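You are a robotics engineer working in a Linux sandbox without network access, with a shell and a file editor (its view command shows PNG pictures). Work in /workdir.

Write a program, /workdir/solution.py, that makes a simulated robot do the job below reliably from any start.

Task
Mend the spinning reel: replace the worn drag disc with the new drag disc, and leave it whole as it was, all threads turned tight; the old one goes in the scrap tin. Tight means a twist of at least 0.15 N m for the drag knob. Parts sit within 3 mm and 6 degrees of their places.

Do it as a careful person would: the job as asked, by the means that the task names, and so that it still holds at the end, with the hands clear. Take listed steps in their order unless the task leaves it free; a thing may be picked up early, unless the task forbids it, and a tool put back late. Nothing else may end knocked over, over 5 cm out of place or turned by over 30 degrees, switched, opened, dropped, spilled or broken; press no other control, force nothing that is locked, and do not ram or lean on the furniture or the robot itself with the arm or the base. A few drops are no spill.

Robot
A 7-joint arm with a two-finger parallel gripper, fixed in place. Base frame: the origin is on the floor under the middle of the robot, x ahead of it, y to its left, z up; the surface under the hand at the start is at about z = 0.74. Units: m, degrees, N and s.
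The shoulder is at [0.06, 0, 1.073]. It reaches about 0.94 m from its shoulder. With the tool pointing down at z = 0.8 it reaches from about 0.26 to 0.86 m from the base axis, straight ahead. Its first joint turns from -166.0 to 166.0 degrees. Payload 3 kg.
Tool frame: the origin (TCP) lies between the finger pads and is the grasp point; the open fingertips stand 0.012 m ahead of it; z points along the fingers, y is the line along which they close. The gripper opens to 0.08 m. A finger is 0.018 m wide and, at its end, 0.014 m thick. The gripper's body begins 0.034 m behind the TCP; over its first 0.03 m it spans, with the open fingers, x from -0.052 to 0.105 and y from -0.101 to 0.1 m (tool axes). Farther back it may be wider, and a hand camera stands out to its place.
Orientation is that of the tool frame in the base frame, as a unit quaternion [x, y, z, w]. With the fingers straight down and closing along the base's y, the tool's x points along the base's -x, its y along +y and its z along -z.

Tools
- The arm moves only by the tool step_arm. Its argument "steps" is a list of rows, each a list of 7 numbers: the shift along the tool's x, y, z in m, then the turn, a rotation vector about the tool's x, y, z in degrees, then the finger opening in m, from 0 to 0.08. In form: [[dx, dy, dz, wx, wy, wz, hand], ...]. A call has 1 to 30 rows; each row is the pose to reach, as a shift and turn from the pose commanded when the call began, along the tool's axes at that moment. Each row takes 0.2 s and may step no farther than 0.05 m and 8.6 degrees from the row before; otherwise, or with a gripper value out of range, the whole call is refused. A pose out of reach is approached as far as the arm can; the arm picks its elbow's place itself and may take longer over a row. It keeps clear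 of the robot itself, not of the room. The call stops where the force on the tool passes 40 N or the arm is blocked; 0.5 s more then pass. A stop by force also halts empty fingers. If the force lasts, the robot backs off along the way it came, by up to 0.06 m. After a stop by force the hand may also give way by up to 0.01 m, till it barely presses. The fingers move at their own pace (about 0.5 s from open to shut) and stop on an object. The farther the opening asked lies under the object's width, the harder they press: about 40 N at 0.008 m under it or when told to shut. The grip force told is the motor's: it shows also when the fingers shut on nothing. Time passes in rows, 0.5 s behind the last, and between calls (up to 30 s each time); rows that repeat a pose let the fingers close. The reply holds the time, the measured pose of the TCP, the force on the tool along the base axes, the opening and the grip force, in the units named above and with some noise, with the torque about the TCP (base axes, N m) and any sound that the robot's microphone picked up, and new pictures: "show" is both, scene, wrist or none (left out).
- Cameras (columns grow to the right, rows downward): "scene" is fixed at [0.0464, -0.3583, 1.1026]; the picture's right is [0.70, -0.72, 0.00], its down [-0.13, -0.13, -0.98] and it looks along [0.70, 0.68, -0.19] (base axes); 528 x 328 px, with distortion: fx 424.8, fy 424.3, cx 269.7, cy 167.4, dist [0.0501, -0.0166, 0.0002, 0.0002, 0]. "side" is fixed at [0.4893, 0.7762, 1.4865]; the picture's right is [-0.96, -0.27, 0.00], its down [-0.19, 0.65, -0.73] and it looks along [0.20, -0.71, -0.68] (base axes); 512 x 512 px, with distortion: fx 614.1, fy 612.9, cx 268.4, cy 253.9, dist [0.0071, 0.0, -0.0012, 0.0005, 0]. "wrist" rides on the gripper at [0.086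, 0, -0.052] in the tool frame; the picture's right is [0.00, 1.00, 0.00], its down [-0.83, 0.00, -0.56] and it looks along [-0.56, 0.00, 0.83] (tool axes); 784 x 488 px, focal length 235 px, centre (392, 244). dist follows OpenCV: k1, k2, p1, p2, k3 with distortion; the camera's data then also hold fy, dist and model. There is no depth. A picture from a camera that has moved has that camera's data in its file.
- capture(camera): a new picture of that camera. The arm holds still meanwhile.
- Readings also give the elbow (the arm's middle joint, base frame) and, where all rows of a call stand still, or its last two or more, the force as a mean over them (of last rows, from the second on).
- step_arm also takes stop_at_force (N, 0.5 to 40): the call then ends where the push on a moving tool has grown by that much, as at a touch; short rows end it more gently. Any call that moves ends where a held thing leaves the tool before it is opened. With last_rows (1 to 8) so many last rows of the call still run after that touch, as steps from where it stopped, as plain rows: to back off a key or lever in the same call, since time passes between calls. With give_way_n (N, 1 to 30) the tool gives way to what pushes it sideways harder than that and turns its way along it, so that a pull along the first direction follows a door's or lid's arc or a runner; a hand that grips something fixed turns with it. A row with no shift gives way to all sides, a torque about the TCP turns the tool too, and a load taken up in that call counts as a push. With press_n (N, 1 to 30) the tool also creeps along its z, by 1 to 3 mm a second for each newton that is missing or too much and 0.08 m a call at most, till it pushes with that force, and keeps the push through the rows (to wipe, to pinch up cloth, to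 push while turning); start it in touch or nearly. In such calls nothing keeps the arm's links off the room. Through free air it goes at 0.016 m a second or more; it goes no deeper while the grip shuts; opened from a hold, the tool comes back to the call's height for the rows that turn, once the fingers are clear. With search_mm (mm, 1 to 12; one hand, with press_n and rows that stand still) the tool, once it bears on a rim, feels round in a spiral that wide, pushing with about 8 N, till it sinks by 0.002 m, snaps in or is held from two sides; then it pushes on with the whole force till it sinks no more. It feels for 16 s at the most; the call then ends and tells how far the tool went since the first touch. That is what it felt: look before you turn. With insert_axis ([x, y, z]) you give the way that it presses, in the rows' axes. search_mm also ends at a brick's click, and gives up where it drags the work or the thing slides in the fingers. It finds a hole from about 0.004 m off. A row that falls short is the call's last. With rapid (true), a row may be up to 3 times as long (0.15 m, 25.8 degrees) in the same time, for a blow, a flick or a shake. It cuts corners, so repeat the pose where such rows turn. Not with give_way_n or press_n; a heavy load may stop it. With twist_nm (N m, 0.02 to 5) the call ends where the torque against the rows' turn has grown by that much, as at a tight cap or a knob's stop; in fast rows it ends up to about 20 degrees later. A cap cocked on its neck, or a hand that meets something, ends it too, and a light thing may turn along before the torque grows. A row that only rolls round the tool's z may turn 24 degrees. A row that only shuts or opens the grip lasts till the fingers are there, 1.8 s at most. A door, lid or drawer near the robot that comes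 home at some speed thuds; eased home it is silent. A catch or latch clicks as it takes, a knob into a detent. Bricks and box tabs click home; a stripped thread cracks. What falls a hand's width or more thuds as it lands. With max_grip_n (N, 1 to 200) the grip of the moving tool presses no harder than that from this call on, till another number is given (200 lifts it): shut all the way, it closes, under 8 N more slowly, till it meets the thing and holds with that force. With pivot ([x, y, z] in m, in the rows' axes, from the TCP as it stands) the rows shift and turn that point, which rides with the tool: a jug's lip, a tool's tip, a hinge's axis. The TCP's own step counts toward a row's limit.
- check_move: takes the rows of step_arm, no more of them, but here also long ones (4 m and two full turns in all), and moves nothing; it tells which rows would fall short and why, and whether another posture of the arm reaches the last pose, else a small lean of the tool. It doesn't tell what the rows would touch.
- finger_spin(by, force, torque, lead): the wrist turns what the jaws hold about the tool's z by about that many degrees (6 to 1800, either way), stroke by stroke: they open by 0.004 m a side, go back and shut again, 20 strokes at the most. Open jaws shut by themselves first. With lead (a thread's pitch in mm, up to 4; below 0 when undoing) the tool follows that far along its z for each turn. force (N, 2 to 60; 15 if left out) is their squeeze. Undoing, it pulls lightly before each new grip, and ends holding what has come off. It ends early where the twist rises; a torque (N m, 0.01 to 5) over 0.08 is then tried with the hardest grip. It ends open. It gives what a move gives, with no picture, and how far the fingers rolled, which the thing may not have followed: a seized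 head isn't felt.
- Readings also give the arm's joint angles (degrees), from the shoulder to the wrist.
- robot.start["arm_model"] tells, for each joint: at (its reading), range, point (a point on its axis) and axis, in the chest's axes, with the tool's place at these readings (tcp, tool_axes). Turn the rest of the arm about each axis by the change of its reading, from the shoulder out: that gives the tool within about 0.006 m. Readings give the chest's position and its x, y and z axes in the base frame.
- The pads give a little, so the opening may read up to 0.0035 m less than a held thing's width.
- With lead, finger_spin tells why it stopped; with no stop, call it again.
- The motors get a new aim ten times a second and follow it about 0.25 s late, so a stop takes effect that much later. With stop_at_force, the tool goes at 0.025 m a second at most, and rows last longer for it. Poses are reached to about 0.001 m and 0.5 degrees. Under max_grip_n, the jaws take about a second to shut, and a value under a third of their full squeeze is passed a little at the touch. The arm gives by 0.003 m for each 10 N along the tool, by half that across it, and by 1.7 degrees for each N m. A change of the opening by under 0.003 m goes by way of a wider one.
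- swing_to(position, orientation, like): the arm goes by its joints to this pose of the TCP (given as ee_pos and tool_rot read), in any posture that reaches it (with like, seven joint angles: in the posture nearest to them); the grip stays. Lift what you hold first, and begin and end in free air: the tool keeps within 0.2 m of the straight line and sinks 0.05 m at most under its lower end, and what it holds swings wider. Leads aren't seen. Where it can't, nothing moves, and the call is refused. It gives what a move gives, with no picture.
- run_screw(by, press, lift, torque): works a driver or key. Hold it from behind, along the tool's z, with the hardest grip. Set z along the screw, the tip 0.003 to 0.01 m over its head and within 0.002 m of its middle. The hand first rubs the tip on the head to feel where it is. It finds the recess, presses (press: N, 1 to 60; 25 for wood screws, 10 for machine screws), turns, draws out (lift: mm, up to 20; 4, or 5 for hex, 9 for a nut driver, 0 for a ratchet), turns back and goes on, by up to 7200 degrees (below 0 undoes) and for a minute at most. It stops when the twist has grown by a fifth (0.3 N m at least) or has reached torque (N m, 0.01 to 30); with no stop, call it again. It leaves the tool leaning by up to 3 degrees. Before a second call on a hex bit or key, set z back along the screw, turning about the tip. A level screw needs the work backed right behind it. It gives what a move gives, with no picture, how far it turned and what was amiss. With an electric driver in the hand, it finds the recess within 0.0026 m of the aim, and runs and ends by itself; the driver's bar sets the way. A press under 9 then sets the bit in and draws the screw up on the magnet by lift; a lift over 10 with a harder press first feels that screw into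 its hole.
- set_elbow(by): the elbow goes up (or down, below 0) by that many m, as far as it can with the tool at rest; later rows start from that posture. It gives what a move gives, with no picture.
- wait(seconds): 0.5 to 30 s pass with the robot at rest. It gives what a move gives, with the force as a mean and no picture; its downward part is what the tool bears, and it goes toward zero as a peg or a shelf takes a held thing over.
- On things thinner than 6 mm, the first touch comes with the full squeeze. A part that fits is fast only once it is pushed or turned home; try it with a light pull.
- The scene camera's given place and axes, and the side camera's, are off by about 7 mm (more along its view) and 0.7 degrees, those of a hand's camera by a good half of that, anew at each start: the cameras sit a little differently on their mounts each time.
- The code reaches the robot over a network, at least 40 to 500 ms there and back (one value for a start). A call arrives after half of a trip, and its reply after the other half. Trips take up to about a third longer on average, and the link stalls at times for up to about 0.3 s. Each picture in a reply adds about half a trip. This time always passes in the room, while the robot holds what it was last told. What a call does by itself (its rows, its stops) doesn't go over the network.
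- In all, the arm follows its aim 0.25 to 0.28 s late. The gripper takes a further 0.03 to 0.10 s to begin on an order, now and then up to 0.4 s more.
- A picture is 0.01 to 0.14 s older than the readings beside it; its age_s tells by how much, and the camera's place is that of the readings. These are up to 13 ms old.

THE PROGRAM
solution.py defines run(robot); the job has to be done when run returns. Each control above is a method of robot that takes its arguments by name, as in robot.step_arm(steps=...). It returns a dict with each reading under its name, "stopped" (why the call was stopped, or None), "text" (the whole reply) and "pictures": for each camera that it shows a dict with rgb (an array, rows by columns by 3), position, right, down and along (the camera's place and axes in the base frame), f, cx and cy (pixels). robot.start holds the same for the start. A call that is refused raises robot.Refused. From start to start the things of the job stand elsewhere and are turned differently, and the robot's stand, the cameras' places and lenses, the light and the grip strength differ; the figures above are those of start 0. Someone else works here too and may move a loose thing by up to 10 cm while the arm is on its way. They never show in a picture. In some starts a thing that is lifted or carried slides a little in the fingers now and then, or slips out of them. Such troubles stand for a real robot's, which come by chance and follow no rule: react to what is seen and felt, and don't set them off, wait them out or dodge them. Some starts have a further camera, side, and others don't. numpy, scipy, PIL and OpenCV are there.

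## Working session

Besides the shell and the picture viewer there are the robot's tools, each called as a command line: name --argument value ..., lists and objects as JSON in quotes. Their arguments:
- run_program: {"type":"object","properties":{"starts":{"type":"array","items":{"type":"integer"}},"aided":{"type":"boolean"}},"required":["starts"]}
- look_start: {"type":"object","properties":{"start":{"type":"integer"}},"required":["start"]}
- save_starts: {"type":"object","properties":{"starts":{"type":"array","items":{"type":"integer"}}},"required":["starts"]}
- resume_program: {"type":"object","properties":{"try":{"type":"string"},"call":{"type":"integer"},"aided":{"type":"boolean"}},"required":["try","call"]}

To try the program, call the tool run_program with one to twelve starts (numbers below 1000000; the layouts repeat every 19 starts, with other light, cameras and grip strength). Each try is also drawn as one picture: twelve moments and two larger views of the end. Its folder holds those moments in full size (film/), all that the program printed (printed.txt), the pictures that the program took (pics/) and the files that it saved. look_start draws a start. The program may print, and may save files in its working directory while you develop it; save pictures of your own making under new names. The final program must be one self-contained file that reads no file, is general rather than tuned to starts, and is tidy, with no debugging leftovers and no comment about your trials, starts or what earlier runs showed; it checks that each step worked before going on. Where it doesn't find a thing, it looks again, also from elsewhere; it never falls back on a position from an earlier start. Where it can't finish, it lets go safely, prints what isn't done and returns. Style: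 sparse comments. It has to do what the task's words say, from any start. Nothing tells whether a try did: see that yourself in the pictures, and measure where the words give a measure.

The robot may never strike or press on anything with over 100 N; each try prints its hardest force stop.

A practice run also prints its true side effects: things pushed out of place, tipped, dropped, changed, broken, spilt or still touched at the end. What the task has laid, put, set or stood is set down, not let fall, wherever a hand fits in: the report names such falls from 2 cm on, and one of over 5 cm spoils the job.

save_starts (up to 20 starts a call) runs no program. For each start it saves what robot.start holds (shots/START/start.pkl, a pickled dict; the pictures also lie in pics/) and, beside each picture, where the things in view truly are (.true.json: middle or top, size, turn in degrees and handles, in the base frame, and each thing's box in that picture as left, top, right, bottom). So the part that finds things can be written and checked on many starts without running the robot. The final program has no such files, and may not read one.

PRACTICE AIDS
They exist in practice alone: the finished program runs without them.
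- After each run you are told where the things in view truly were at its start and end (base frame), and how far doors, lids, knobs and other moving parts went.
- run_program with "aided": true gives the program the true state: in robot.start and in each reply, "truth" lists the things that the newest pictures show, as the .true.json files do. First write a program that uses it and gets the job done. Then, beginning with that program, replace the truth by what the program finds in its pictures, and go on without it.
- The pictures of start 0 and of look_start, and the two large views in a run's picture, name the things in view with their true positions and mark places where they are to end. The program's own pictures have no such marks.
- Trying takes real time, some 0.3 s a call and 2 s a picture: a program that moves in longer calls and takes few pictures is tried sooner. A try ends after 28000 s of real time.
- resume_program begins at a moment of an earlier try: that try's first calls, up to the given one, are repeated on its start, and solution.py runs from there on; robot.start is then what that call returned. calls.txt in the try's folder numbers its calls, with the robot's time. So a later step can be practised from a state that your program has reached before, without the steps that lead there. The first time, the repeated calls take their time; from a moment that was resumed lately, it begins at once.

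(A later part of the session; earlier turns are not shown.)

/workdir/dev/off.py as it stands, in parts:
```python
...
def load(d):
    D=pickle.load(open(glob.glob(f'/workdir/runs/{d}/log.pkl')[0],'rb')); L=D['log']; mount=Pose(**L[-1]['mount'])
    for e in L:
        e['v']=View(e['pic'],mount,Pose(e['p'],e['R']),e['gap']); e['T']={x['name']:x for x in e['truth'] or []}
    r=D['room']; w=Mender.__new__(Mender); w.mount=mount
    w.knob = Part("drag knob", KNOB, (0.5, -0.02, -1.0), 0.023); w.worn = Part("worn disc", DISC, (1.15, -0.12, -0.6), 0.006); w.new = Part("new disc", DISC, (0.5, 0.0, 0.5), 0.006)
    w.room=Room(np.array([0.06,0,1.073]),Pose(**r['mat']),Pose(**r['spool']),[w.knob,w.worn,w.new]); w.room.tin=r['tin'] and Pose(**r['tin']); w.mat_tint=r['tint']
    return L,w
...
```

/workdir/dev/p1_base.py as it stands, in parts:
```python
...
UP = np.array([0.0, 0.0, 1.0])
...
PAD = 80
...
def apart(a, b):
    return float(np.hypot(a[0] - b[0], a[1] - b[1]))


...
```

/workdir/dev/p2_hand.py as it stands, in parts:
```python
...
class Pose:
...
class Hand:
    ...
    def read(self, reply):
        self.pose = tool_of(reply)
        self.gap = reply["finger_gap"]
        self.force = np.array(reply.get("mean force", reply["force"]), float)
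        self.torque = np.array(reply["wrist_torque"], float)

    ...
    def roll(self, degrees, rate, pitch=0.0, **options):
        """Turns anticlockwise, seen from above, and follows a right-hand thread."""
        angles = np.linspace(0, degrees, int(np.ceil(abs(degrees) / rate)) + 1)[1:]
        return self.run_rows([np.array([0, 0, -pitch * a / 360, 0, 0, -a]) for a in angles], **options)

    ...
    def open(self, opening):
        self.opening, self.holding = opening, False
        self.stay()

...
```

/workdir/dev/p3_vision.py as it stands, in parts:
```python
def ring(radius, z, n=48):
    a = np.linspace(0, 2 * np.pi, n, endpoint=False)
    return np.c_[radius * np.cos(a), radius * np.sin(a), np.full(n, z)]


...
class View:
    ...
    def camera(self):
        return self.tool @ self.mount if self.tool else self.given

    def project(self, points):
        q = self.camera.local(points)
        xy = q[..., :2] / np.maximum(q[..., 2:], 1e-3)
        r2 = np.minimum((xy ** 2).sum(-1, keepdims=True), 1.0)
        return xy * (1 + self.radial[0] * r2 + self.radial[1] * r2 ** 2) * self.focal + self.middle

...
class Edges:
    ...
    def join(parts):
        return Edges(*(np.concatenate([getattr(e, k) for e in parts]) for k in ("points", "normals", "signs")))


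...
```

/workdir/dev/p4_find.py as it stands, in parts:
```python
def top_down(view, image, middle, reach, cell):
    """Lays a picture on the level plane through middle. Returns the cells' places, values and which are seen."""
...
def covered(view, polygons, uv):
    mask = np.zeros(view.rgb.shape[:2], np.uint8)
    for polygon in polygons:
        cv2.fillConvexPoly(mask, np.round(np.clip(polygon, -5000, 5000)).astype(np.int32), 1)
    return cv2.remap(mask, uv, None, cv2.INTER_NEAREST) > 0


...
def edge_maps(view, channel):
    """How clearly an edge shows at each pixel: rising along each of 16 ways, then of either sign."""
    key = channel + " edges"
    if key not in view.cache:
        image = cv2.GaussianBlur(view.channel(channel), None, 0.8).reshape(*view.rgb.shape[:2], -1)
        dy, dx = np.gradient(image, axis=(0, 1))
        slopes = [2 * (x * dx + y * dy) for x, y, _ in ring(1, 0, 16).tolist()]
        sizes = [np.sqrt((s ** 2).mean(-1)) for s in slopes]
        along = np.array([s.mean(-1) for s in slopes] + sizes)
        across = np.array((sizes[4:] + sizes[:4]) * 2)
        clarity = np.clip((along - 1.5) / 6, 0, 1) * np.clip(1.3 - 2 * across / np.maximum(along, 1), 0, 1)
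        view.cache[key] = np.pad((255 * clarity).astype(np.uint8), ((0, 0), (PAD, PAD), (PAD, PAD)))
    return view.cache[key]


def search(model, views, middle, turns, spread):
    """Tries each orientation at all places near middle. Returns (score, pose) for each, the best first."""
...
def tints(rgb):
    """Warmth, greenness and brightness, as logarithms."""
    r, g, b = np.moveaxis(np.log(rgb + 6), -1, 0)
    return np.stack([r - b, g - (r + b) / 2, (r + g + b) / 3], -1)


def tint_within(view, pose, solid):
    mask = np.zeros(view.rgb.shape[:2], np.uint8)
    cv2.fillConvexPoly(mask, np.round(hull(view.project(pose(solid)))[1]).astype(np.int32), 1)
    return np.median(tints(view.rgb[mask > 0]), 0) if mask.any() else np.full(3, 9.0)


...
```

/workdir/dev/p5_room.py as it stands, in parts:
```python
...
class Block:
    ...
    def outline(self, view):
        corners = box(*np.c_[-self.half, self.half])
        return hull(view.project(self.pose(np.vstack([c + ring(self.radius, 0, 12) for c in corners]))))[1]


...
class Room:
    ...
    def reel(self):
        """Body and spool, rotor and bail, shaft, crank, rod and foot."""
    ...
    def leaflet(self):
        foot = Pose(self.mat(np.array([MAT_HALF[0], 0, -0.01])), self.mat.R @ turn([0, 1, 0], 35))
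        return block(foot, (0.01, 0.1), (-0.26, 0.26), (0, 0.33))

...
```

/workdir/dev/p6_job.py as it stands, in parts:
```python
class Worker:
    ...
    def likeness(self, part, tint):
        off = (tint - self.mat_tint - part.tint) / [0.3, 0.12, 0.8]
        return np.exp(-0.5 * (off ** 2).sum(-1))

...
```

```bash
cd /workdir/dev; cat p7_mend.py dbg.py off.py build.sh
```

```text
class Mender(Worker):
    """The steps of the job; each tells whether it worked and can be run again."""

    def __init__(self, robot):
        super().__init__(robot)
        self.ridge_yaw = 0.0
        self.thread_length = 0.0
        self.thread_left = 0.0
        self.upset = False

    def seat_of(self, part):
        return self.room.spool.p + part.seat * UP

    def over_reel(self, yaw=0.0):
        return Pose(at_height(self.room.spool.p, self.room.travel_z), pointing_down(self.room.heading + yaw))

    def views_of_reel(self):
        self.locate_spool(self.look_from(self.over_reel()))
        return [self.look_from(self.over_reel(yaw)) for yaw in (60, -10)]

    def see_mounted(self, part, views):
        """Finds a part on the shaft; tells whether it is there."""
        turns = attitudes([0], 10, 180) if part is self.knob else [np.eye(3)]
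        pose = search(part.model, views, self.seat_of(part) + 0.003 * UP, turns, [0.001, 0.001, 0.006])[0][1]
        pose, share = fit(part.model, views, pose, (0.001, 0.001, 0.002, 1e-5, 1e-5, 0.1))
        if share > 0.4:
            part.pose = pose
        return share > 0.4

    def seated(self, part):
        return (self.see_mounted(part, self.views_of_reel())
                and np.linalg.norm(part.pose.p - self.seat_of(part)) < 0.002)

    def look_round(self):
        views = self.survey()
        if not self.see_mounted(self.knob, views[1:]):
            return False
        self.ridge_yaw = bearing(self.knob.pose.R[:, 0])
        self.worn.pose = Pose(self.seat_of(self.worn), np.eye(3))
        if not self.room.tin:
            self.locate_tin()
        self.locate(self.new)
        return True

    def grip_ridge(self, least):
        """Grips the mounted knob, with the wrist's angle within half a turn above least."""
        hand = self.hand

        def grasp():
            knob = self.knob.pose
            tool = Pose(at_height(self.room.spool.p, knob.p[2] + 0.0115), pointing_down(bearing(knob.R[:, 0])))
            return tool if least <= wrist_angle(tool) < least + 180 else Pose(tool.p, turn(UP, 180) @ tool.R)

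        hand.opening = 0.046
        if np.linalg.norm(grasp().p - hand.aim.p) < 0.008:
            back = wrist_angle(grasp()) - wrist_angle(hand.aim)
            if abs(back) > 10:
                hand.roll(back, 23)
            in_place = self.locate_spool(self.look())
        else:
            view = self.look_from(grasp().shifted(0.03 * UP))
            in_place = self.locate_spool(view) and self.see_mounted(self.knob, [view])
        if not in_place or hand.move(grasp(), 0.003, stop_at_force=4):
            raise Blocked
        hand.settle(grasp())
        self.load, self.held = self.knob, hand.pose.relative(self.knob.pose)
        if not hand.grip(*RIDGE_GAPS):
            raise Blocked

    def turn_knob(self, degrees, rate, **options):
        """Returns how far the held knob went and why it stopped."""
        hand, before = self.hand, wrist_angle(self.hand.pose)
        stopped = hand.roll(degrees, rate, PITCH, **options)
        turned = wrist_angle(hand.pose) - before
        self.knob.pose = Pose(self.knob.pose.p + PITCH * turned / 360 * UP, turn(UP, yaw_of(hand.pose.R)))
        return abs(turned), stopped

    def knob_is_fast(self):
        """A light pull; a knob that comes along is left raised."""
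        hand, start, height = self.hand, self.hand.aim, self.hand.pose.p[2]
        for step in (0.0013, 0.0008, 0.0008, 0.0008, 0.0008, 0.0008, 0.0008):
            if hand.pull(step) > 1.8:
                hand.move(start, 0.001, free=False)
                return True
            if hand.pose.p[2] > height + 0.0035:
                break
        self.knob.pose = None
        return False

    def take_knob_off(self):
        hand = self.hand
        if not hand.holding:
            if not self.knob.pose:
                self.locate(self.knob)
            if not self.room.on_shaft(self.knob.pose):
                if self.room.in_the_way(self.knob.pose):
                    self.pick(self.knob)
                    self.set_down(hand.aim.R)
                return True
            self.unscrew()
            hand.rise(0.014, 0.003, stop_at_force=5)
        self.set_down(pointing_down(yaw_of(hand.aim.R)))
        return True

    def unscrew(self):
        hand = self.hand
        for _ in range(40):
            self.grip_ridge(-140)
            angle = wrist_angle(hand.aim)
            turned, _ = self.turn_knob(180 if angle < -70 else 90 - angle, 18 if self.thread_length else 6.5)
            if not self.knob_is_fast():
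                return
            self.thread_length += turned
            hand.open(0.046)
        raise Failed("the drag knob does not come off")

    def scrap_worn_disc(self):
        room, worn = self.room, self.worn
        self.pick(worn)
        points, options = gripper_points(0.036), []
        for spin, lean in product(range(0, 360, 45), (0, 15, 28)):
            rest = self.resting_pose(room.tin.p, pointing_down(bearing(room.tin.R[:, 0]) + spin, lean))
            space = nearest(room.reel() + [room.leaflet()], room.swept([rest], points))
            if room.reachable(rest) and space > 0.004:
                cost = 1e-3 * lean - 1e-4 * (spin % 90) + 1e-5 * Path(self.hand.aim, rest).angle - min(space, 0.025)
                options.append((cost, rest))
        if not options:
            raise Failed("the hand does not fit into the scrap tin")
        rest = min(options, key=lambda option: option[0])[1]
        view = self.look_from(rest.shifted(HOVER * UP))
        if not self.tin_is_there(view):
            return False
        self.measure_held(view)
        return (self.lower_and_release(self.resting_pose(room.tin.p, rest.R), 0.036) and self.still_there(worn)
                and self.tin_is_there(self.look()) and room.in_tin(worn.pose))

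    def aim_at_shaft(self, R):
        """Holds the load over the shaft and returns the tool pose that would seat it, or None."""
        room, part = self.room, self.load
        for _ in range(3):
            clear = SHAFT_RISE + 0.011 + part.model.height / 2
            view = self.look_from(Pose(room.spool.p + clear * UP - R @ self.held.p, R))
            if self.locate_spool(view) and self.measure_held(view):
                mouth = self.held(np.array([0, 0, -part.model.height / 2]))
                return Pose(self.seat_of(part) - part.model.height / 2 * UP - R @ mouth, R)
        self.set_down(R)
        return None

    def fit_new_disc(self):
        hand, new = self.hand, self.new
        self.pick(new)
        seat = self.aim_at_shaft(pointing_down(self.room.heading))
        if not seat:
            return False
        hand.move(seat.shifted((SHAFT_RISE + 0.003) * UP), 0.001, stop_at_force=3)
        hand.move(seat.shifted(-0.002 * UP), 0.001, stop_at_force=3)
        if hand.pose.p[2] > seat.p[2] + 0.012:
            hand.stay(5, press_n=6, search_mm=4)
        for _ in range(2):
            height = hand.pose.p[2] - seat.p[2]
            if 0.001 < height < 0.016:
                hand.rise(-height - 0.002, 0.001, stop_at_force=5)
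        if hand.pose.p[2] > seat.p[2] + 0.01:
            hand.rise(0.02, 0.002)
            return False
        new.pose = Pose(self.seat_of(new), np.eye(3))
        hand.open(0.044)
        hand.rise(0.03, 0.01)
        return self.seated(new)

    def start_knob(self):
        """Sets the knob on the shaft and turns it until its thread holds."""
        hand, knob = self.hand, self.knob
        self.pick(knob)
        tool = self.over_reel(self.ridge_yaw + 21 - self.room.heading)
        angle = wrist_angle(tool)
        R = turn(UP, np.clip(angle % 180, 40, 140) - angle) @ tool.R
        for offset in np.vstack([np.zeros((2, 3)), ring(0.0013, 0, 6), ring(0.0024, 0, 8)]):
            seat = self.aim_at_shaft(R)
            if not seat:
                return False
            hand.move(seat.shifted(offset + 0.011 * UP), 0.001, stop_at_force=2.5)
            hand.move(seat.shifted(offset + 0.002 * UP), 0.0005, stop_at_force=2.5)
            knob.pose = hand.pose @ self.held
            turned, _ = self.turn_knob(-179, 9, press_n=4)
            knob.pose = Pose(at_height(self.room.spool.p, (hand.pose @ self.held).p[2]), knob.pose.R)
            if self.knob_is_fast():
                self.thread_left = self.thread_length - turned
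                hand.open(0.046)
                return True
            hand.rise(0.008, 0.003)
        return False

    def tighten_knob(self):
        hand, stops = self.hand, 0
        for _ in range(40):
            quick = self.thread_left > 80
            self.grip_ridge(-40 if quick else -60)
            angle = wrist_angle(hand.aim)
            if quick:
                stroke = min(180 if angle > 70 else angle + 90, self.thread_left - 40)
                turned, stopped = self.turn_knob(-stroke, 18, twist_nm=0.4)
            else:
                turned, stopped = self.turn_knob(-70, 2.4, twist_nm=0.2 if stops else TIGHT)
            self.thread_left = 0 if stopped else self.thread_left - turned
            hand.open(0.046)
            if stops and stopped and turned < 12:
                hand.rise(0.03, 0.01)
                return self.seated(self.knob)
            stops = bool(stopped) and not quick
        raise Failed("the drag knob does not get tight")

    def recover(self):
        hand = self.hand
        hand.wait(2)
        if not hand.holding or self.load.pose:
            hand.open(max(hand.gap + 0.008, 0.036))
        hand.move(hand.aim.shifted(-0.03 * hand.aim.R[:, 2]), 0.01, stop_at_force=6)
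        self.upset = False

    def persist(self, step, tries=8):
        for _ in range(tries):
            try:
                if self.upset:
                    self.recover()
                if step():
                    return
            except Slipped:
                self.upset, self.load.pose = True, None
            except Blocked:
                self.upset = True
        raise Failed("it did not work in several tries")

    def withdraw(self):
        room = self.room
        if self.hand.holding:
            self.set_down(pointing_down(yaw_of(self.hand.aim.R)))
        if room:
            self.travel(Pose(room.mat(np.array([-0.2, 0, 0.33])), pointing_down(room.heading)))
        return True


def run(robot):
    mender = Mender(robot)
    steps = [("find the reel and its parts", mender.look_round),
             ("take the drag knob off", mender.take_knob_off),
             ("put the worn disc in the scrap tin", mender.scrap_worn_disc),
             ("fit the new disc", mender.fit_new_disc),
             ("put the drag knob back", mender.start_knob),
             ("turn the drag knob tight", mender.tighten_knob)]
    for index, (_, step) in enumerate(steps):
        try:
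            mender.persist(step)
        except (Failed, robot.Refused) as reason:
            print(f"Stopped: {reason}. Not done: {'; '.join(name for name, _ in steps[index:])}.")
            break
    else:
        print("The new disc is fitted, the drag knob is tight and the worn disc lies in the scrap tin.")
    try:
        mender.persist(mender.withdraw, tries=3)
    except (Failed, robot.Refused) as reason:
        print(f"The hand could not withdraw: {reason}.")


# ---- development only ----
import pickle, traceback, time as _time
np.set_printoptions(precision=1, suppress=True, linewidth=200)
_LOG = []; _ST = {}
_OUT = open('steps.txt', 'w')
def _say(*a): print('%5.0f' % _ST.get('t', 0), *a, file=_OUT, flush=True)
_read = Hand.read
def _r(self, reply):
    _read(self, reply); _ST['t'] = reply['time']; _ST['reply'] = reply
    if reply.get('stopped') and _ST.get('verbose', 1): _say('      stop:', reply['stopped'][11:50], 'z %.4f' % self.pose.p[2], self.force, '%.2f' % self.torque[2])
Hand.read = _r
_look0 = Worker.look
def _look(self):
    cap = self.robot.capture
    class R:
        def capture(_, **k): _ST['cap'] = cap(**k); return _ST['cap']
    robot, self.robot = self.robot, R()
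    try: v = _look0(self)
    finally: self.robot = robot
    d = _ST['cap']
    _ST['truth'] = {x['name']: x for x in d.get('truth') or []}
    pic = dict(d['pictures']['wrist'])
    _LOG.append(dict(tag=_ST.get('fn', ''), pic=pic, p=self.hand.pose.p, R=self.hand.pose.R, gap=self.hand.gap, truth=d.get('truth'), t=_ST.get('t'), mount=dict(vars(self.mount))))
    return v
Worker.look = _look
_NAMES = {'drag knob': 'drag knob', 'worn disc': 'worn drag disc', 'new disc': 'new drag disc'}
def _desc(part, pose):
    t = _ST.get('truth', {}).get(_NAMES[part.name]); out = part.name[:4]
    if pose is not None: out += ' %s tilt %.0f' % (_ST['w'].room.spool.local(pose.p) * 1000, tilt_of(pose.R[:, 2]))
    if t: out += ' | true tilt %d ' % t['tilt'] + (str((pose.p - t['centre']) * 1000) if pose is not None else str(_ST['w'].room.spool.local(np.array(t['centre'])) * 1000))
    return out
_fit = fit
def fit(*a, **k):
    r = _fit(*a, **k); _ST.setdefault('shares', []).append(round(r[1], 2)); return r
def _wrap(cls, name, tell):
    f = getattr(cls, name)
    def g(self, *a, **k):
        old = _ST.get('fn'); _ST['fn'] = name; _ST['shares'] = []; n = len(_LOG)
        if isinstance(self, Worker): _ST['w'] = self
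        try: r = f(self, *a, **k)
        except (Slipped, Blocked) as e:
            if not hasattr(e, 'told'): e.told = 1; print(type(e).__name__, _ST['w'].load and _ST['w'].load.name, name, _ST['w'].room.spool.local(_ST['w'].hand.pose.p) * 1000); _say('!!', type(e).__name__, 'in', name, _ST['w'].room.spool.local(_ST['w'].hand.pose.p) * 1000)
            raise
        finally: _ST['fn'] = old
        s = tell(self, r, *a)
        if s is not None: _say(name, s, _ST['shares'][-5:] or '', '#%d' % (len(_LOG) - 1))
        return r
    setattr(cls, name, g)
_wrap(Worker, 'survey', lambda s, r: '%s h %.1f' % (s.room.spool.p * 1000, s.room.heading))
_wrap(Worker, 'recognise', lambda s, r, part, views, p: ('NO at %s ' % (s.room.spool.local(p) * 1000) if r is None else '') + _desc(part, r))
_wrap(Worker, 'still_there', lambda s, r, part: '%s %s' % (r, _desc(part, part.pose)))
_wrap(Worker, 'take', lambda s, r, part, g: '%s yaw %.0f lean %.0f gap %.4f held %s' % (r, wrap(yaw_of(g.tool.R) - s.room.heading), -np.degrees(np.arcsin(g.tool.R[2, 0])) , s.hand.gap, s.held.p * 1000 if r else ''))
_wrap(Worker, 'measure_held', lambda s, r, v: '%s %s %s' % (r, s.held.p * 1000, _desc(s.load, v.tool @ s.held)))
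_wrap(Worker, 'locate_spool', lambda s, r, v: None if r and _ST.get('fn') in ('take_knob_off', 'tighten_knob') else '%s %s %s' % (r, s.room.spool.p * 1000, _ST['truth'].get('reel spool', {}).get('centre')))
_wrap(Worker, 'locate_tin', lambda s, r: s.room.spool.local(s.room.tin.p) * 1000)
_wrap(Worker, 'lower_and_release', lambda s, r, rest, o: '%s %s' % (r, _desc(s.load, s.load.pose)))
_wrap(Worker, 'tin_is_there', lambda s, r, v: '%s %s' % (r, s.room.spool.local(s.room.tin.p) * 1000))
_wrap(Worker, 'travel', lambda s, r, g: None)
_wrap(Worker, 'pick', lambda s, r, g: None)
_wrap(Mender, 'see_mounted', lambda s, r, part, v: '%s %s yaw %.0f' % (r, _desc(part, part.pose), wrap(bearing(part.pose.R[:, 0]) - s.ridge_yaw, 180) if part.pose else 0))
_tk = Mender.turn_knob
def _turn(self, degrees, rate, **o):
    c = self.room.spool.p; a = self.hand.pose.p; w0 = wrist_angle(self.hand.pose); f0 = self.hand.force
    r = _tk(self, degrees, rate, **o)
    _say('  stroke w%.0f %.0f/%.0f' % (w0, r[0], degrees), 'spool', c[:2] * 1000, _ST['truth'].get('reel spool', {}).get('centre', [0])[:2], 'from', (a - c)[:2] * 1000, f0[:2], 'to', (self.hand.pose.p - c)[:2] * 1000, self.hand.force, 'STOP' if r[1] else '')
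    return r
Mender.turn_knob = _turn
_wrap(Mender, 'knob_is_fast', lambda s, r: None if r and _ST.get('fn') == 'take_knob_off' else '%s length %.0f' % (r, s.thread_length))
for _n in ('take_knob_off', 'scrap_worn_disc', 'fit_new_disc', 'start_knob', 'tighten_knob'): _wrap(Mender, _n, lambda s, r: '== %s' % r)
_kf = Mender.knob_is_fast
def _k(self):
    _ST['verbose'] = self.thread_length < 200
    try: return _kf(self)
    finally: _ST['verbose'] = 1
Mender.knob_is_fast = _k
_run = run
def run(robot):
    t0 = _time.time()
    try: _run(robot)
    except Exception: open('trace.txt', 'w').write(traceback.format_exc()); print('CRASH', traceback.format_exc()[-200:])
    finally:
        w = _ST.get('w'); room = w and w.room
        pickle.dump(dict(log=_LOG, room=room and dict(mat=vars(room.mat), spool=vars(room.spool), tin=room.tin and vars(room.tin), tint=w.mat_tint)), open('log.pkl', 'wb'))
        print('real %.0f s cpu %.0f' % (_time.time() - t0, _time.process_time()))
import pickle,glob,sys,time
import numpy as np, cv2
import os
for f in ('p1_base.py','p2_hand.py','p3_vision.py','p4_find.py','p5_room.py','p6_job.py','p7_mend.py'):
    if os.path.exists('/workdir/dev/'+f): exec(open('/workdir/dev/'+f).read())
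np.set_printoptions(precision=2,suppress=True,linewidth=200)
def load(d):
    D=pickle.load(open(glob.glob(f'/workdir/runs/{d}/log.pkl')[0],'rb')); L=D['log']; mount=Pose(**L[-1]['mount'])
    for e in L:
        e['v']=View(e['pic'],mount,Pose(e['p'],e['R']),e['gap']); e['T']={x['name']:x for x in e['truth'] or []}
    r=D['room']; w=Mender.__new__(Mender); w.mount=mount
    w.knob = Part("drag knob", KNOB, (0.5, -0.02, -1.0), 0.023); w.worn = Part("worn disc", DISC, (1.15, -0.12, -0.6), 0.006); w.new = Part("new disc", DISC, (0.5, 0.0, 0.5), 0.006)
    w.room=Room(np.array([0.06,0,1.073]),Pose(**r['mat']),Pose(**r['spool']),[w.knob,w.worn,w.new]); w.room.tin=r['tin'] and Pose(**r['tin']); w.mat_tint=r['tint']
    return L,w
def overlay(view,items,crop=None,sc=4,g=0.7):
    im=(255*(view.rgb[...,::-1]/255)**g).astype(np.uint8)
    x0,y0,w,h=crop or (0,0,*view.size)
    im=cv2.copyMakeBorder(im,400,400,400,400,cv2.BORDER_CONSTANT)[y0+400:y0+h+400,x0+400:x0+w+400]
    im=cv2.resize(im,None,fx=sc,fy=sc,interpolation=cv2.INTER_CUBIC)
    for model,pose in items:
        e=model.edges(view,pose)
        for u in view.project(pose(e.points)): cv2.circle(im,tuple(np.round(((u-[x0,y0]+.5)*sc-.5)*16).astype(int)),12,(255,0,255),-1,cv2.LINE_AA,4)
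    for poly in view.fingers(): cv2.polylines(im,[np.round((poly-[x0,y0]+.5)*sc-.5).astype(np.int32)],True,(0,255,255),1)
    return im
def sheet(T,nc,fn='/tmp/a.png'):
    while len(T)%nc: T.append(T[0]*0)
    cv2.imwrite(fn,np.vstack([np.hstack(T[i:i+nc]) for i in range(0,len(T),nc)]))
def around(v,p,w):
    u=v.project(p); return (int(u[0]-w/2),int(u[1]-w/2),w,w)
cd /workdir/dev; cat p1_base.py p2_hand.py p3_vision.py p4_find.py p5_room.py p6_job.py p7_mend.py "$@" > ../solution.py; python3 -m py_compile ../solution.py; wc -l ../solution.py
```

```bash
cd /workdir/dev; python3 - <<'E'
import re
s=open('p4_find.py').read()
a=s.index('        dy, dx = np.gradient(image, axis=(0, 1))'); b=s.index('    return view.cache[key]\n\n\ndef search')
s=s[:a]+'''        dy, dx = np.gradient(2 * image, axis=(0, 1))
        maps = view.cache[key] = np.zeros((32, *(view.size[::-1] + 2 * PAD)), np.uint8)
        for way, (x, y, _) in enumerate(ring(1, 0, 16).tolist()):
            slope, across = x * dx + y * dy, np.sqrt(((x * dy - y * dx) ** 2).mean(-1))
            for index, along in ((way, slope.mean(-1)), (way + 16, np.sqrt((slope ** 2).mean(-1)))):
                clarity = np.clip((along - 1.5) / 6, 0, 1) * np.clip(1.3 - 2 * across / np.maximum(along, 1), 0, 1)
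                maps[index, PAD:-PAD, PAD:-PAD] = 255 * clarity
'''+s[b:]
open('p4_find.py','w').write(s)
E
cat u7.py; ls ../runs | tr '\n' ' '; ls -la ../runs/023_start5; cat ../runs/023_start5/printed.txt; free -m; df -h /workdir | tail -1
```

```text
from off import *
import resource
L,w=load('023_start8'); room=w.room
print(resource.getrusage(0).ru_maxrss/1e3)
edge_maps(L[5]['v'],'colour'); print(resource.getrusage(0).ru_maxrss/1e3)
print('mat',w.mat_tint)
T=[]
for i in (5,12):
    v=L[i]['v']; t=L[i]['T']['new drag disc']; pose=Pose(np.array(t['centre']),np.eye(3))
    print(i,L[i]['tag'],tint_within(v,pose,DISC.body)-w.mat_tint, tint_within(v,room.mat,box(*np.c_[-MAT_HALF, MAT_HALF], [0])))
    hidden = [b.outline(v) for b in room.reel() + [room.leaflet()]]
    sp=find_spots(v, lambda tint: w.likeness(w.new, tint), room.mat.p + 0.003 * UP, hidden); print(resource.getrusage(0).ru_maxrss/1e3)
    print([(round(float(s),2),np.round(room.spool.local(p)[:2]*1000)) for s,p in sp[:6]])
    T.append(overlay(v,[(DISC,pose)],sc=1,g=1))
sheet(T,2)
002_start6 003_start6 004_start6 005_start6 006_start6 007_start6 008_start6 009_start6 010_start6 011_start6 012_start6 013_start6 014_start0 014_start1 014_start2 014_start3 014_start4 014_start7 015_start0 015_start1 015_start10 015_start11 015_start13 015_start16 015_start17 015_start2 015_start5 015_start7 015_start8 015_start9 016_start6 017_start6 018_start6 019_start6 020_start0 020_start1 020_start10 020_start11 020_start12 020_start2 020_start3 020_start4 020_start5 020_start7 020_start8 020_start9 021_start0 021_start1 021_start11 021_start16 021_start2 021_start4 021_start7 021_start9 022_start1 023_start1 023_start10 023_start11 023_start12 023_start13 023_start14 023_start15 023_start17 023_start3 023_start4 023_start5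 023_start8 total 1316
drwxr-xr-x  4 agent agent    4096 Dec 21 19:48 .
drwxr-xr-x 69 agent agent    4096 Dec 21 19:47 ..
-rw-r--r--  1 agent agent     248 Jan  1  1970 calls.txt
drwxr-xr-x  2 agent agent    4096 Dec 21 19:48 film
-rw-r--r--  1 agent agent 1249687 Jan  1  1970 film.png
drwxr-xr-x  2 agent agent    4096 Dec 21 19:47 pics
-rw-r--r--  1 agent agent       0 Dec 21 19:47 printed.txt
-rw-r--r--  1 agent agent   67066 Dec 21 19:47 solution.py
-rw-r--r--  1 agent agent      43 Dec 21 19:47 steps.txt
               total        used        free      shared  buff/cache   available
Mem:            3987         330        3344          13         536        3656
Swap:              0           0           0
/dev/vda        252G  4.4G   77G   6% /
```

```bash
cd /workdir/dev; cat > v1.py <<'E'
from off import *
import os
def find_spots2(view, likeness, middle, hidden):
    cell = 0.002
    grid, plan, seen = top_down(view, view.rgb, middle, 0.55, cell)
    seen &= ~covered(view, hidden, view.project(grid).astype(np.float32))
    seen &= np.linalg.norm(grid - view.camera.p, axis=-1) < 0.55
    plan = tints(cv2.medianBlur(plan.astype(np.uint8), 7).astype(np.float32))
    differences = [np.linalg.norm((plan - np.roll(plan, np.round(way[:2] / cell).astype(int), (0, 1))) * [2, 5, 1], axis=-1)
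                   for way in ring(0.036, 0, 16)]
    score = np.minimum(np.sort(differences, axis=0)[1:4].mean(0), 1.0) * likeness(plan) * seen
    score = cv2.GaussianBlur(score, None, 0.005 / cell)
    peaks = (score == cv2.dilate(score, np.ones((17, 17)))) & (score > 0.05)
    return sorted(zip(score[peaks], grid[peaks]), key=lambda s: -s[0])
for d in sorted(glob.glob('/workdir/runs/02[0-3]*/log.pkl')):
    d=d.split('/')[3]
    try: L,w=load(d)
    except Exception as e: continue
    room=w.room; n=0
    for i,e in enumerate(L):
        v=e['v']
        if v.tool.p[2]<1.0 or i==0: continue
        n+=1
        if n>4: break
        out=[]
        for part,name in ((w.new,'new drag disc'),(w.worn,'worn drag disc'),(w.knob,'drag knob')):
            t=e['T'].get(name)
            if not t or t['centre'][2]>0.8: continue
            c=np.array(t['centre'])
            hidden = [b.outline(v) for b in room.reel() + [room.leaflet()]]
            s=name[:4]+' %s'%(tint_within(v,Pose(c,np.eye(3)),part.points*0.8)-w.mat_tint)
            for f in (find_spots,find_spots2):
                sp=f(v, lambda tint: w.likeness(part, tint), room.mat.p + 0.003 * UP, hidden)
                r=[k for k,(sc,p) in enumerate(sp) if apart(p,c)<0.016]
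                fl=[sc for sc,p in sp if apart(p,c)>=0.016]
                s+=' r%s %.2f/%.2f'%(r[0] if r else '-', sp[r[0]][0] if r else 0, fl[0] if fl else 0)+(' e%.0f'%(apart(sp[r[0]][1],c)*1000) if r else '')
            out.append(s)
        print(d,i,' | '.join(out),flush=True)
E
time python3 v1.py
```

```text
021_start0 5 new  [ 0.36 -0.02  1.18] r0 1.02/0.87 e12 r0 0.67/0.27 e14
021_start1 5 new  [ 0.31 -0.    1.17] r1 0.95/1.05 e9 r0 0.58/0.23 e3
021_start1 28 new  [ 0.31 -0.    1.16] r1 0.94/1.03 e9 r0 0.59/0.31 e6 | drag [ 0.45 -0.04 -0.7 ] r0 1.47/1.06 e8 r0 0.90/0.43 e4
021_start1 30 new  [ 0.31 -0.01  1.2 ] r1 0.94/1.08 e10 r0 0.56/0.33 e1 | drag [ 0.44 -0.04 -0.67] r0 1.46/1.09 e9 r0 0.89/0.48 e5
021_start1 32 new  [ 0.31 -0.    1.15] r1 0.92/1.06 e10 r0 0.60/0.31 e6 | drag [ 0.44 -0.04 -0.73] r0 1.48/1.14 e8 r0 0.91/0.41 e4
021_start11 5 new  [0.38 0.02 1.15] r0 0.95/0.92 e5 r0 0.65/0.23 e1
021_start11 27 new  [0.38 0.02 1.15] r1 0.90/0.94 e6 r0 0.65/0.30 e2 | drag [ 0.45 -0.04 -0.73] r0 1.46/1.14 e3 r0 0.89/0.44 e1
021_start11 29 new  [0.38 0.   1.13] r0 0.95/0.87 e6 r0 0.67/0.26 e0 | drag [ 0.46 -0.04 -0.8 ] r0 1.47/1.12 e3 r0 0.91/0.37 e1
021_start11 38 new  [0.38 0.01 1.14] r0 0.93/0.88 e6 r0 0.66/0.26 e0 | drag [ 0.45 -0.04 -0.8 ] r0 1.47/1.13 e4 r0 0.89/0.47 e1
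021_start16 5 new  [ 0.31 -0.01  1.13] r1 0.85/0.93 e2 r0 0.60/0.29 e3
021_start2 5 new  [0.3 0.  0.9] r1 0.74/0.85 e3 r0 0.70/0.27 e3
021_start4 5 new  [0.3  0.   1.01] r0 0.90/0.79 e9 r0 0.65/0.25 e1
021_start4 37 new  [0.33 0.   0.31] r0 0.95/0.84 e5 r0 0.66/0.27 e6 | worn [ 1.17 -0.11 -0.39] r0 1.28/0.53 e5 r0 0.94/0.23 e7 | drag [ 0.43 -0.04 -0.87] r0 1.49/1.09 e4 r0 0.93/0.37 e3
021_start7 5 new  [ 0.4  -0.01  1.01] r0 1.09/0.82 e10 r0 0.77/0.28 e3
021_start9 5 new  [ 0.25 -0.    1.09] r1 0.73/0.82 e6 r0 0.64/0.33 e6
021_start9 35 new  [0.23 0.02 1.1 ] r3 0.70/0.91 e10 r0 0.51/0.33 e4 | worn [ 1.24 -0.11 -0.42] r0 1.25/0.60 e10 r0 0.90/0.19 e7 | drag [ 0.44 -0.04 -0.72] r0 1.46/0.91 e6 r0 0.89/0.35 e3
021_start9 42 new  [0.3  0.01 1.06] r1 0.84/0.88 e2 r0 0.63/0.33 e1 | worn [ 1.32 -0.13 -0.58] r0 1.28/0.95 e9 r0 0.87/0.20 e12 | drag [ 0.52 -0.04 -1.46] r0 1.40/1.18 e4 r0 0.78/0.39 e2
021_start9 48 new  [0.32 0.01 1.05] r0 0.91/0.83 e9 r0 0.66/0.31 e2 | worn [ 1.25 -0.12 -0.52] r0 1.24/0.58 e10 r0 0.92/0.20 e7 | drag [ 0.45 -0.04 -0.84] r0 1.49/0.88 e6 r0 0.92/0.33 e1
023_start1 5 new  [ 0.31 -0.    1.17] r1 0.94/1.04 e9 r0 0.58/0.24 e2
023_start10 5 new  [0.39 0.   1.05] r0 0.91/0.82 e2 r0 0.73/0.24 e4
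023_start12 5 new  [0.32 0.02 0.85] r0 0.99/0.82 e15 r0 0.75/0.35 e2
023_start15 5 new  [0.32 0.   0.99] r1 0.85/0.92 e6 r0 0.70/0.27 e12
023_start17 5 new  [0.29 0.01 1.09] r0 0.93/0.74 e9 r0 0.62/0.34 e6
023_start17 47 worn [ 1.26 -0.12 -0.67] r0 1.22/0.62 e13 r0 0.92/0.19 e7 | drag [ 0.39 -0.04 -1.24] r0 1.49/1.01 e8 r0 0.87/0.48 e1
023_start3 5 new  [ 0.35 -0.01  1.1 ] r0 0.88/0.86 e5 r0 0.67/0.28 e4
023_start3 26 new  [ 0.35 -0.01  1.12] r0 0.88/0.88 e5 r0 0.65/0.31 e1 | drag [ 0.44 -0.03 -0.73] r0 1.49/1.05 e7 r0 0.90/0.43 e1
023_start3 36 new  [ 0.33 -0.01  1.2 ] r1 0.80/0.93 e5 r0 0.61/0.36 e4 | drag [ 0.44 -0.03 -0.64] r0 1.46/1.10 e7 r0 0.88/0.44 e3
023_start3 63 new  [ 0.35 -0.01  1.06] r0 0.90/0.84 e5 r0 0.68/0.27 e6 | worn [ 1.26 -0.11 -0.5 ] r0 1.27/0.59 e3 r0 0.89/0.21 e5 | drag [ 0.44 -0.03 -0.81] r0 1.49/1.05 e7 r0 0.92/0.42 e1
023_start4 5 new  [0.3  0.   1.01] r0 0.89/0.79 e9 r0 0.65/0.23 e1
023_start4 46 worn [ 1.16 -0.11 -0.33] r0 1.29/0.51 e10 r0 0.91/0.24 e6 | drag [ 0.44 -0.03 -0.52] r0 1.46/1.11 e6 r0 0.88/0.37 e6
023_start8 5 new  [ 0.19 -0.04  0.85] r5 0.53/0.85 e4 r0 0.42/0.27 e2
023_start8 12 new  [ 0.19 -0.04  0.85] r19 0.31/0.97 e7 r0 0.38/0.34 e1
023_start8 17 new  [ 0.19 -0.03  0.85] r7 0.53/0.72 e5 r0 0.44/0.34 e5
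023_start8 22 new  [ 0.19 -0.04  0.85] r7 0.45/0.89 e8 r0 0.39/0.39 e4
real	0m55.039s
user	0m44.906s
sys	0m11.105s
```

```bash
cd /workdir/dev; cat > v2.py <<'E'
from off import *
R={}
for d in sorted(glob.glob('/workdir/runs/02[0-3]*/log.pkl')):
    d=d.split('/')[3]
    try: L,w=load(d)
    except Exception as e: continue
    for i,e in enumerate(L):
        v=e['v']
        if e['tag']!='pick' and e['tag']!='' : continue
        for part,name in ((w.new,'new drag disc'),(w.worn,'worn drag disc'),(w.knob,'drag knob')):
            t=e['T'].get(name)
            if not t: continue
            c=np.array(t['centre'])
            if apart(c,v.tool.p)>0.06 or v.tool.p[2]>1.02: continue
            if name=='worn drag disc' and abs(e['T'].get('drag knob',{'centre':[0,0,0]})['centre'][2]-0.913)<0.01: continue
            R.setdefault((name,c[2]>0.8),[]).append(tint_within(v,Pose(c,np.eye(3)),part.points)-w.mat_tint)
for k,a in R.items():
    a=np.array(a); print(k,len(a),np.percentile(a,[0,10,50,90,100],axis=0).T)
E
python3 v2.py; grep -h stroke ../runs/023_start10/steps.txt | cut -c1-170
```

```text
('worn drag disc', np.True_) 36 [[ 1.    1.1   1.13  1.16  1.18]
 [-0.11 -0.11 -0.1  -0.1  -0.07]
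 [-1.26 -0.4  -0.2  -0.11 -0.01]]
('worn drag disc', np.False_) 11 [[ 1.19  1.19  1.21  1.24  1.26]
 [-0.13 -0.13 -0.13 -0.11 -0.11]
 [-0.73 -0.73 -0.57 -0.46 -0.39]]
('new drag disc', np.False_) 50 [[ 0.25  0.32  0.4   0.47  0.55]
 [-0.01 -0.    0.01  0.02  0.02]
 [-0.14  0.83  0.98  1.08  1.18]]
('drag knob', np.False_) 28 [[ 0.49  0.52  0.58  0.63  0.66]
 [-0.03 -0.03 -0.02 -0.02 -0.02]
 [-1.69 -1.39 -0.94 -0.71 -0.67]]
   98   stroke w-131 180/180 spool [533.9 463.1] [0.534, 0.463] from [ 0.2 -0.3] [ 0.5 -0.7] to [-0.7  0.4] [-3.   1.6 -0.3] 
  123   stroke w-131 180/180 spool [534.4 462.2] [0.534, 0.462] from [-0.2  0.3] [-1.1 -0.9] to [-0.   0.1] [ 1.   0.2 -0.1] 
  150   stroke w-130 180/180 spool [534.3 462.2] [0.534, 0.463] from [0.  0.1] [0.7 0.8] to [-0.5  0.3] [-0.1  0.1  0. ] 
  171   stroke w-130 180/180 spool [534.4 462.3] [0.534, 0.463] from [-0.1  0.1] [-0.2  0.1] to [-0.3  0.2] [0.7 2.6 1.9] 
  190   stroke w-130 180/180 spool [534.3 462. ] [0.534, 0.462] from [ 0.3 -0.3] [-0.1 -0.1] to [-0.7  0.3] [-3.1 -0.1 -0.6] 
  207   stroke w-129 180/180 spool [534.8 461.8] [0.535, 0.462] from [-0.  -0.2] [0.1 0.1] to [-0.6  0.3] [-2.1  0.7  0.7] 
  228   stroke w-129 180/180 spool [534.7 461.5] [0.535, 0.462] from [-0.  -0.5] [1.1 1.2] to [-0.7  0.5] [-3.   3.5  0.2] 
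  247   stroke w-129 180/180 spool [534.6 461.3] [0.535, 0.462] from [-0.4  0.2] [0.7 0.1] to [-0.1 -0. ] [ 1.4 -4.8  0.3] 
  262   stroke w-129 180/180 spool [534.6 461.5] [0.534, 0.462] from [-0.2 -0.2] [-0.1 -0.3] to [-0.3  0.2] [-3.2 -0.2  0.2] 
  278   stroke w-128 180/180 spool [534.8 461.6] [0.535, 0.462] from [-0.2 -0.5] [0.1 0.3] to [-0.9  0. ] [ 0.3  0.  -3. ] 
  304   stroke w-129 180/180 spool [534.4 461.4] [0.535, 0.462] from [-0.2  0.2] [ 0. -0.] to [0.1 0.1] [-2.  -3.4  0.1] 
  324   stroke w-128 180/180 spool [534.9 461.6] [0.535, 0.462] from [ 0.1 -0.5] [-1.4 -1.5] to [-0.5  0.3] [-4.7  0.7 -0.7] 
  346   stroke w-128 180/180 spool [535.1 461.5] [0.535, 0.462] from [-0.3  0.1] [-2.9 -2. ] to [0.1 0.2] [ 0.4 -0.8  3.2] 
  589   stroke w70 179/-179 spool [534.7 462.2] [0.535, 0.462] from [ 0.8 -0.7] [-1.6 -3. ] to [0.1 0. ] [-4.5 -1.5  2.8] 
  614   stroke w71 180/-180 spool [535.6 462.6] [0.536, 0.463] from [-0.4 -0.4] [-0.3 -0.1] to [ 0.3 -0.9] [ 3.3  3.7 -0.3] 
  627   stroke w71 180/-180 spool [535.4 462.6] [0.536, 0.462] from [-0.2 -0.2] [-1.4 -1.7] to [ 0.7 -0.9] [ 1.6 -3.  -0.3] 
  652   stroke w70 181/-180 spool [535.6 462.6] [0.536, 0.463] from [-0.4 -0.3] [-1.2 -2.1] to [ 0.4 -0.6] [-1.4 -5.1  2.9] 
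  670   stroke w70 160/-159 spool [535.8 462.9] [0.536, 0.463] from [ 0.2 -0.7] [-2.5 -3.4] to [-0.2 -0.5] [-1.1 -0.6  0.4] 
  688   stroke w90 180/-180 spool [535.8 463. ] [0.536, 0.463] from [ 0.  -0.4] [-1.3 -2.4] to [-0.2 -0.2] [-4.4 -2.8  2.2] 
  704   stroke w90 180/-180 spool [535.7 463.4] [0.536, 0.463] from [-0.  -0.6] [-0.7 -1.6] to [ 0.1 -0.5] [ 0.5 -0.7  2.5] 
  716   stroke w90 180/-180 spool [535.7 463.4] [0.536, 0.463] from [-0.4 -0.5] [0.2 0.2] to [ 0.2 -0.5] [ 1.6 -2.2  0. ] 
  731   stroke w89 180/-180 spool [535.8 463.2] [0.536, 0.463] from [ 0.2 -0.4] [ 0.2 -1.2] to [-0.7 -0. ] [-0.1 -2.9  1.2] 
  743   stroke w89 180/-180 spool [535.5 463.7] [0.536, 0.464] from [ 0.1 -0.5] [-0.6 -1.3] to [-0.  -0.4] [-1.7 -3.7  0.5] 
  758   stroke w90 180/-180 spool [535.7 463.8] [0.536, 0.464] from [-0.  -0.5] [-1.  -2.2] to [-0.2 -0.4] [ 0.6  0.  -2.5] 
  771   stroke w89 163/-163 spool [535.6 463.9] [0.536, 0.464] from [-1.2 -0.5] [-1.3 -0. ] to [ 1.3 -0.4] [-1.   1.4  2.2] 
  789   stroke w106 56/-70 spool [535.7 463.7] [0.536, 0.464] from [ 0.5 -0.3] [0.2 0.2] to [ 0.3 -0.3] [ 0.1 -1.  -0.2] STOP
  800   stroke w49 0/-70 spool [535.7 464.3] [0.536, 0.464] from [-0.8 -0.2] [-0.2 -0.2] to [-0.8 -0.2] [-0.4 -0.4  1.4] STOP
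```

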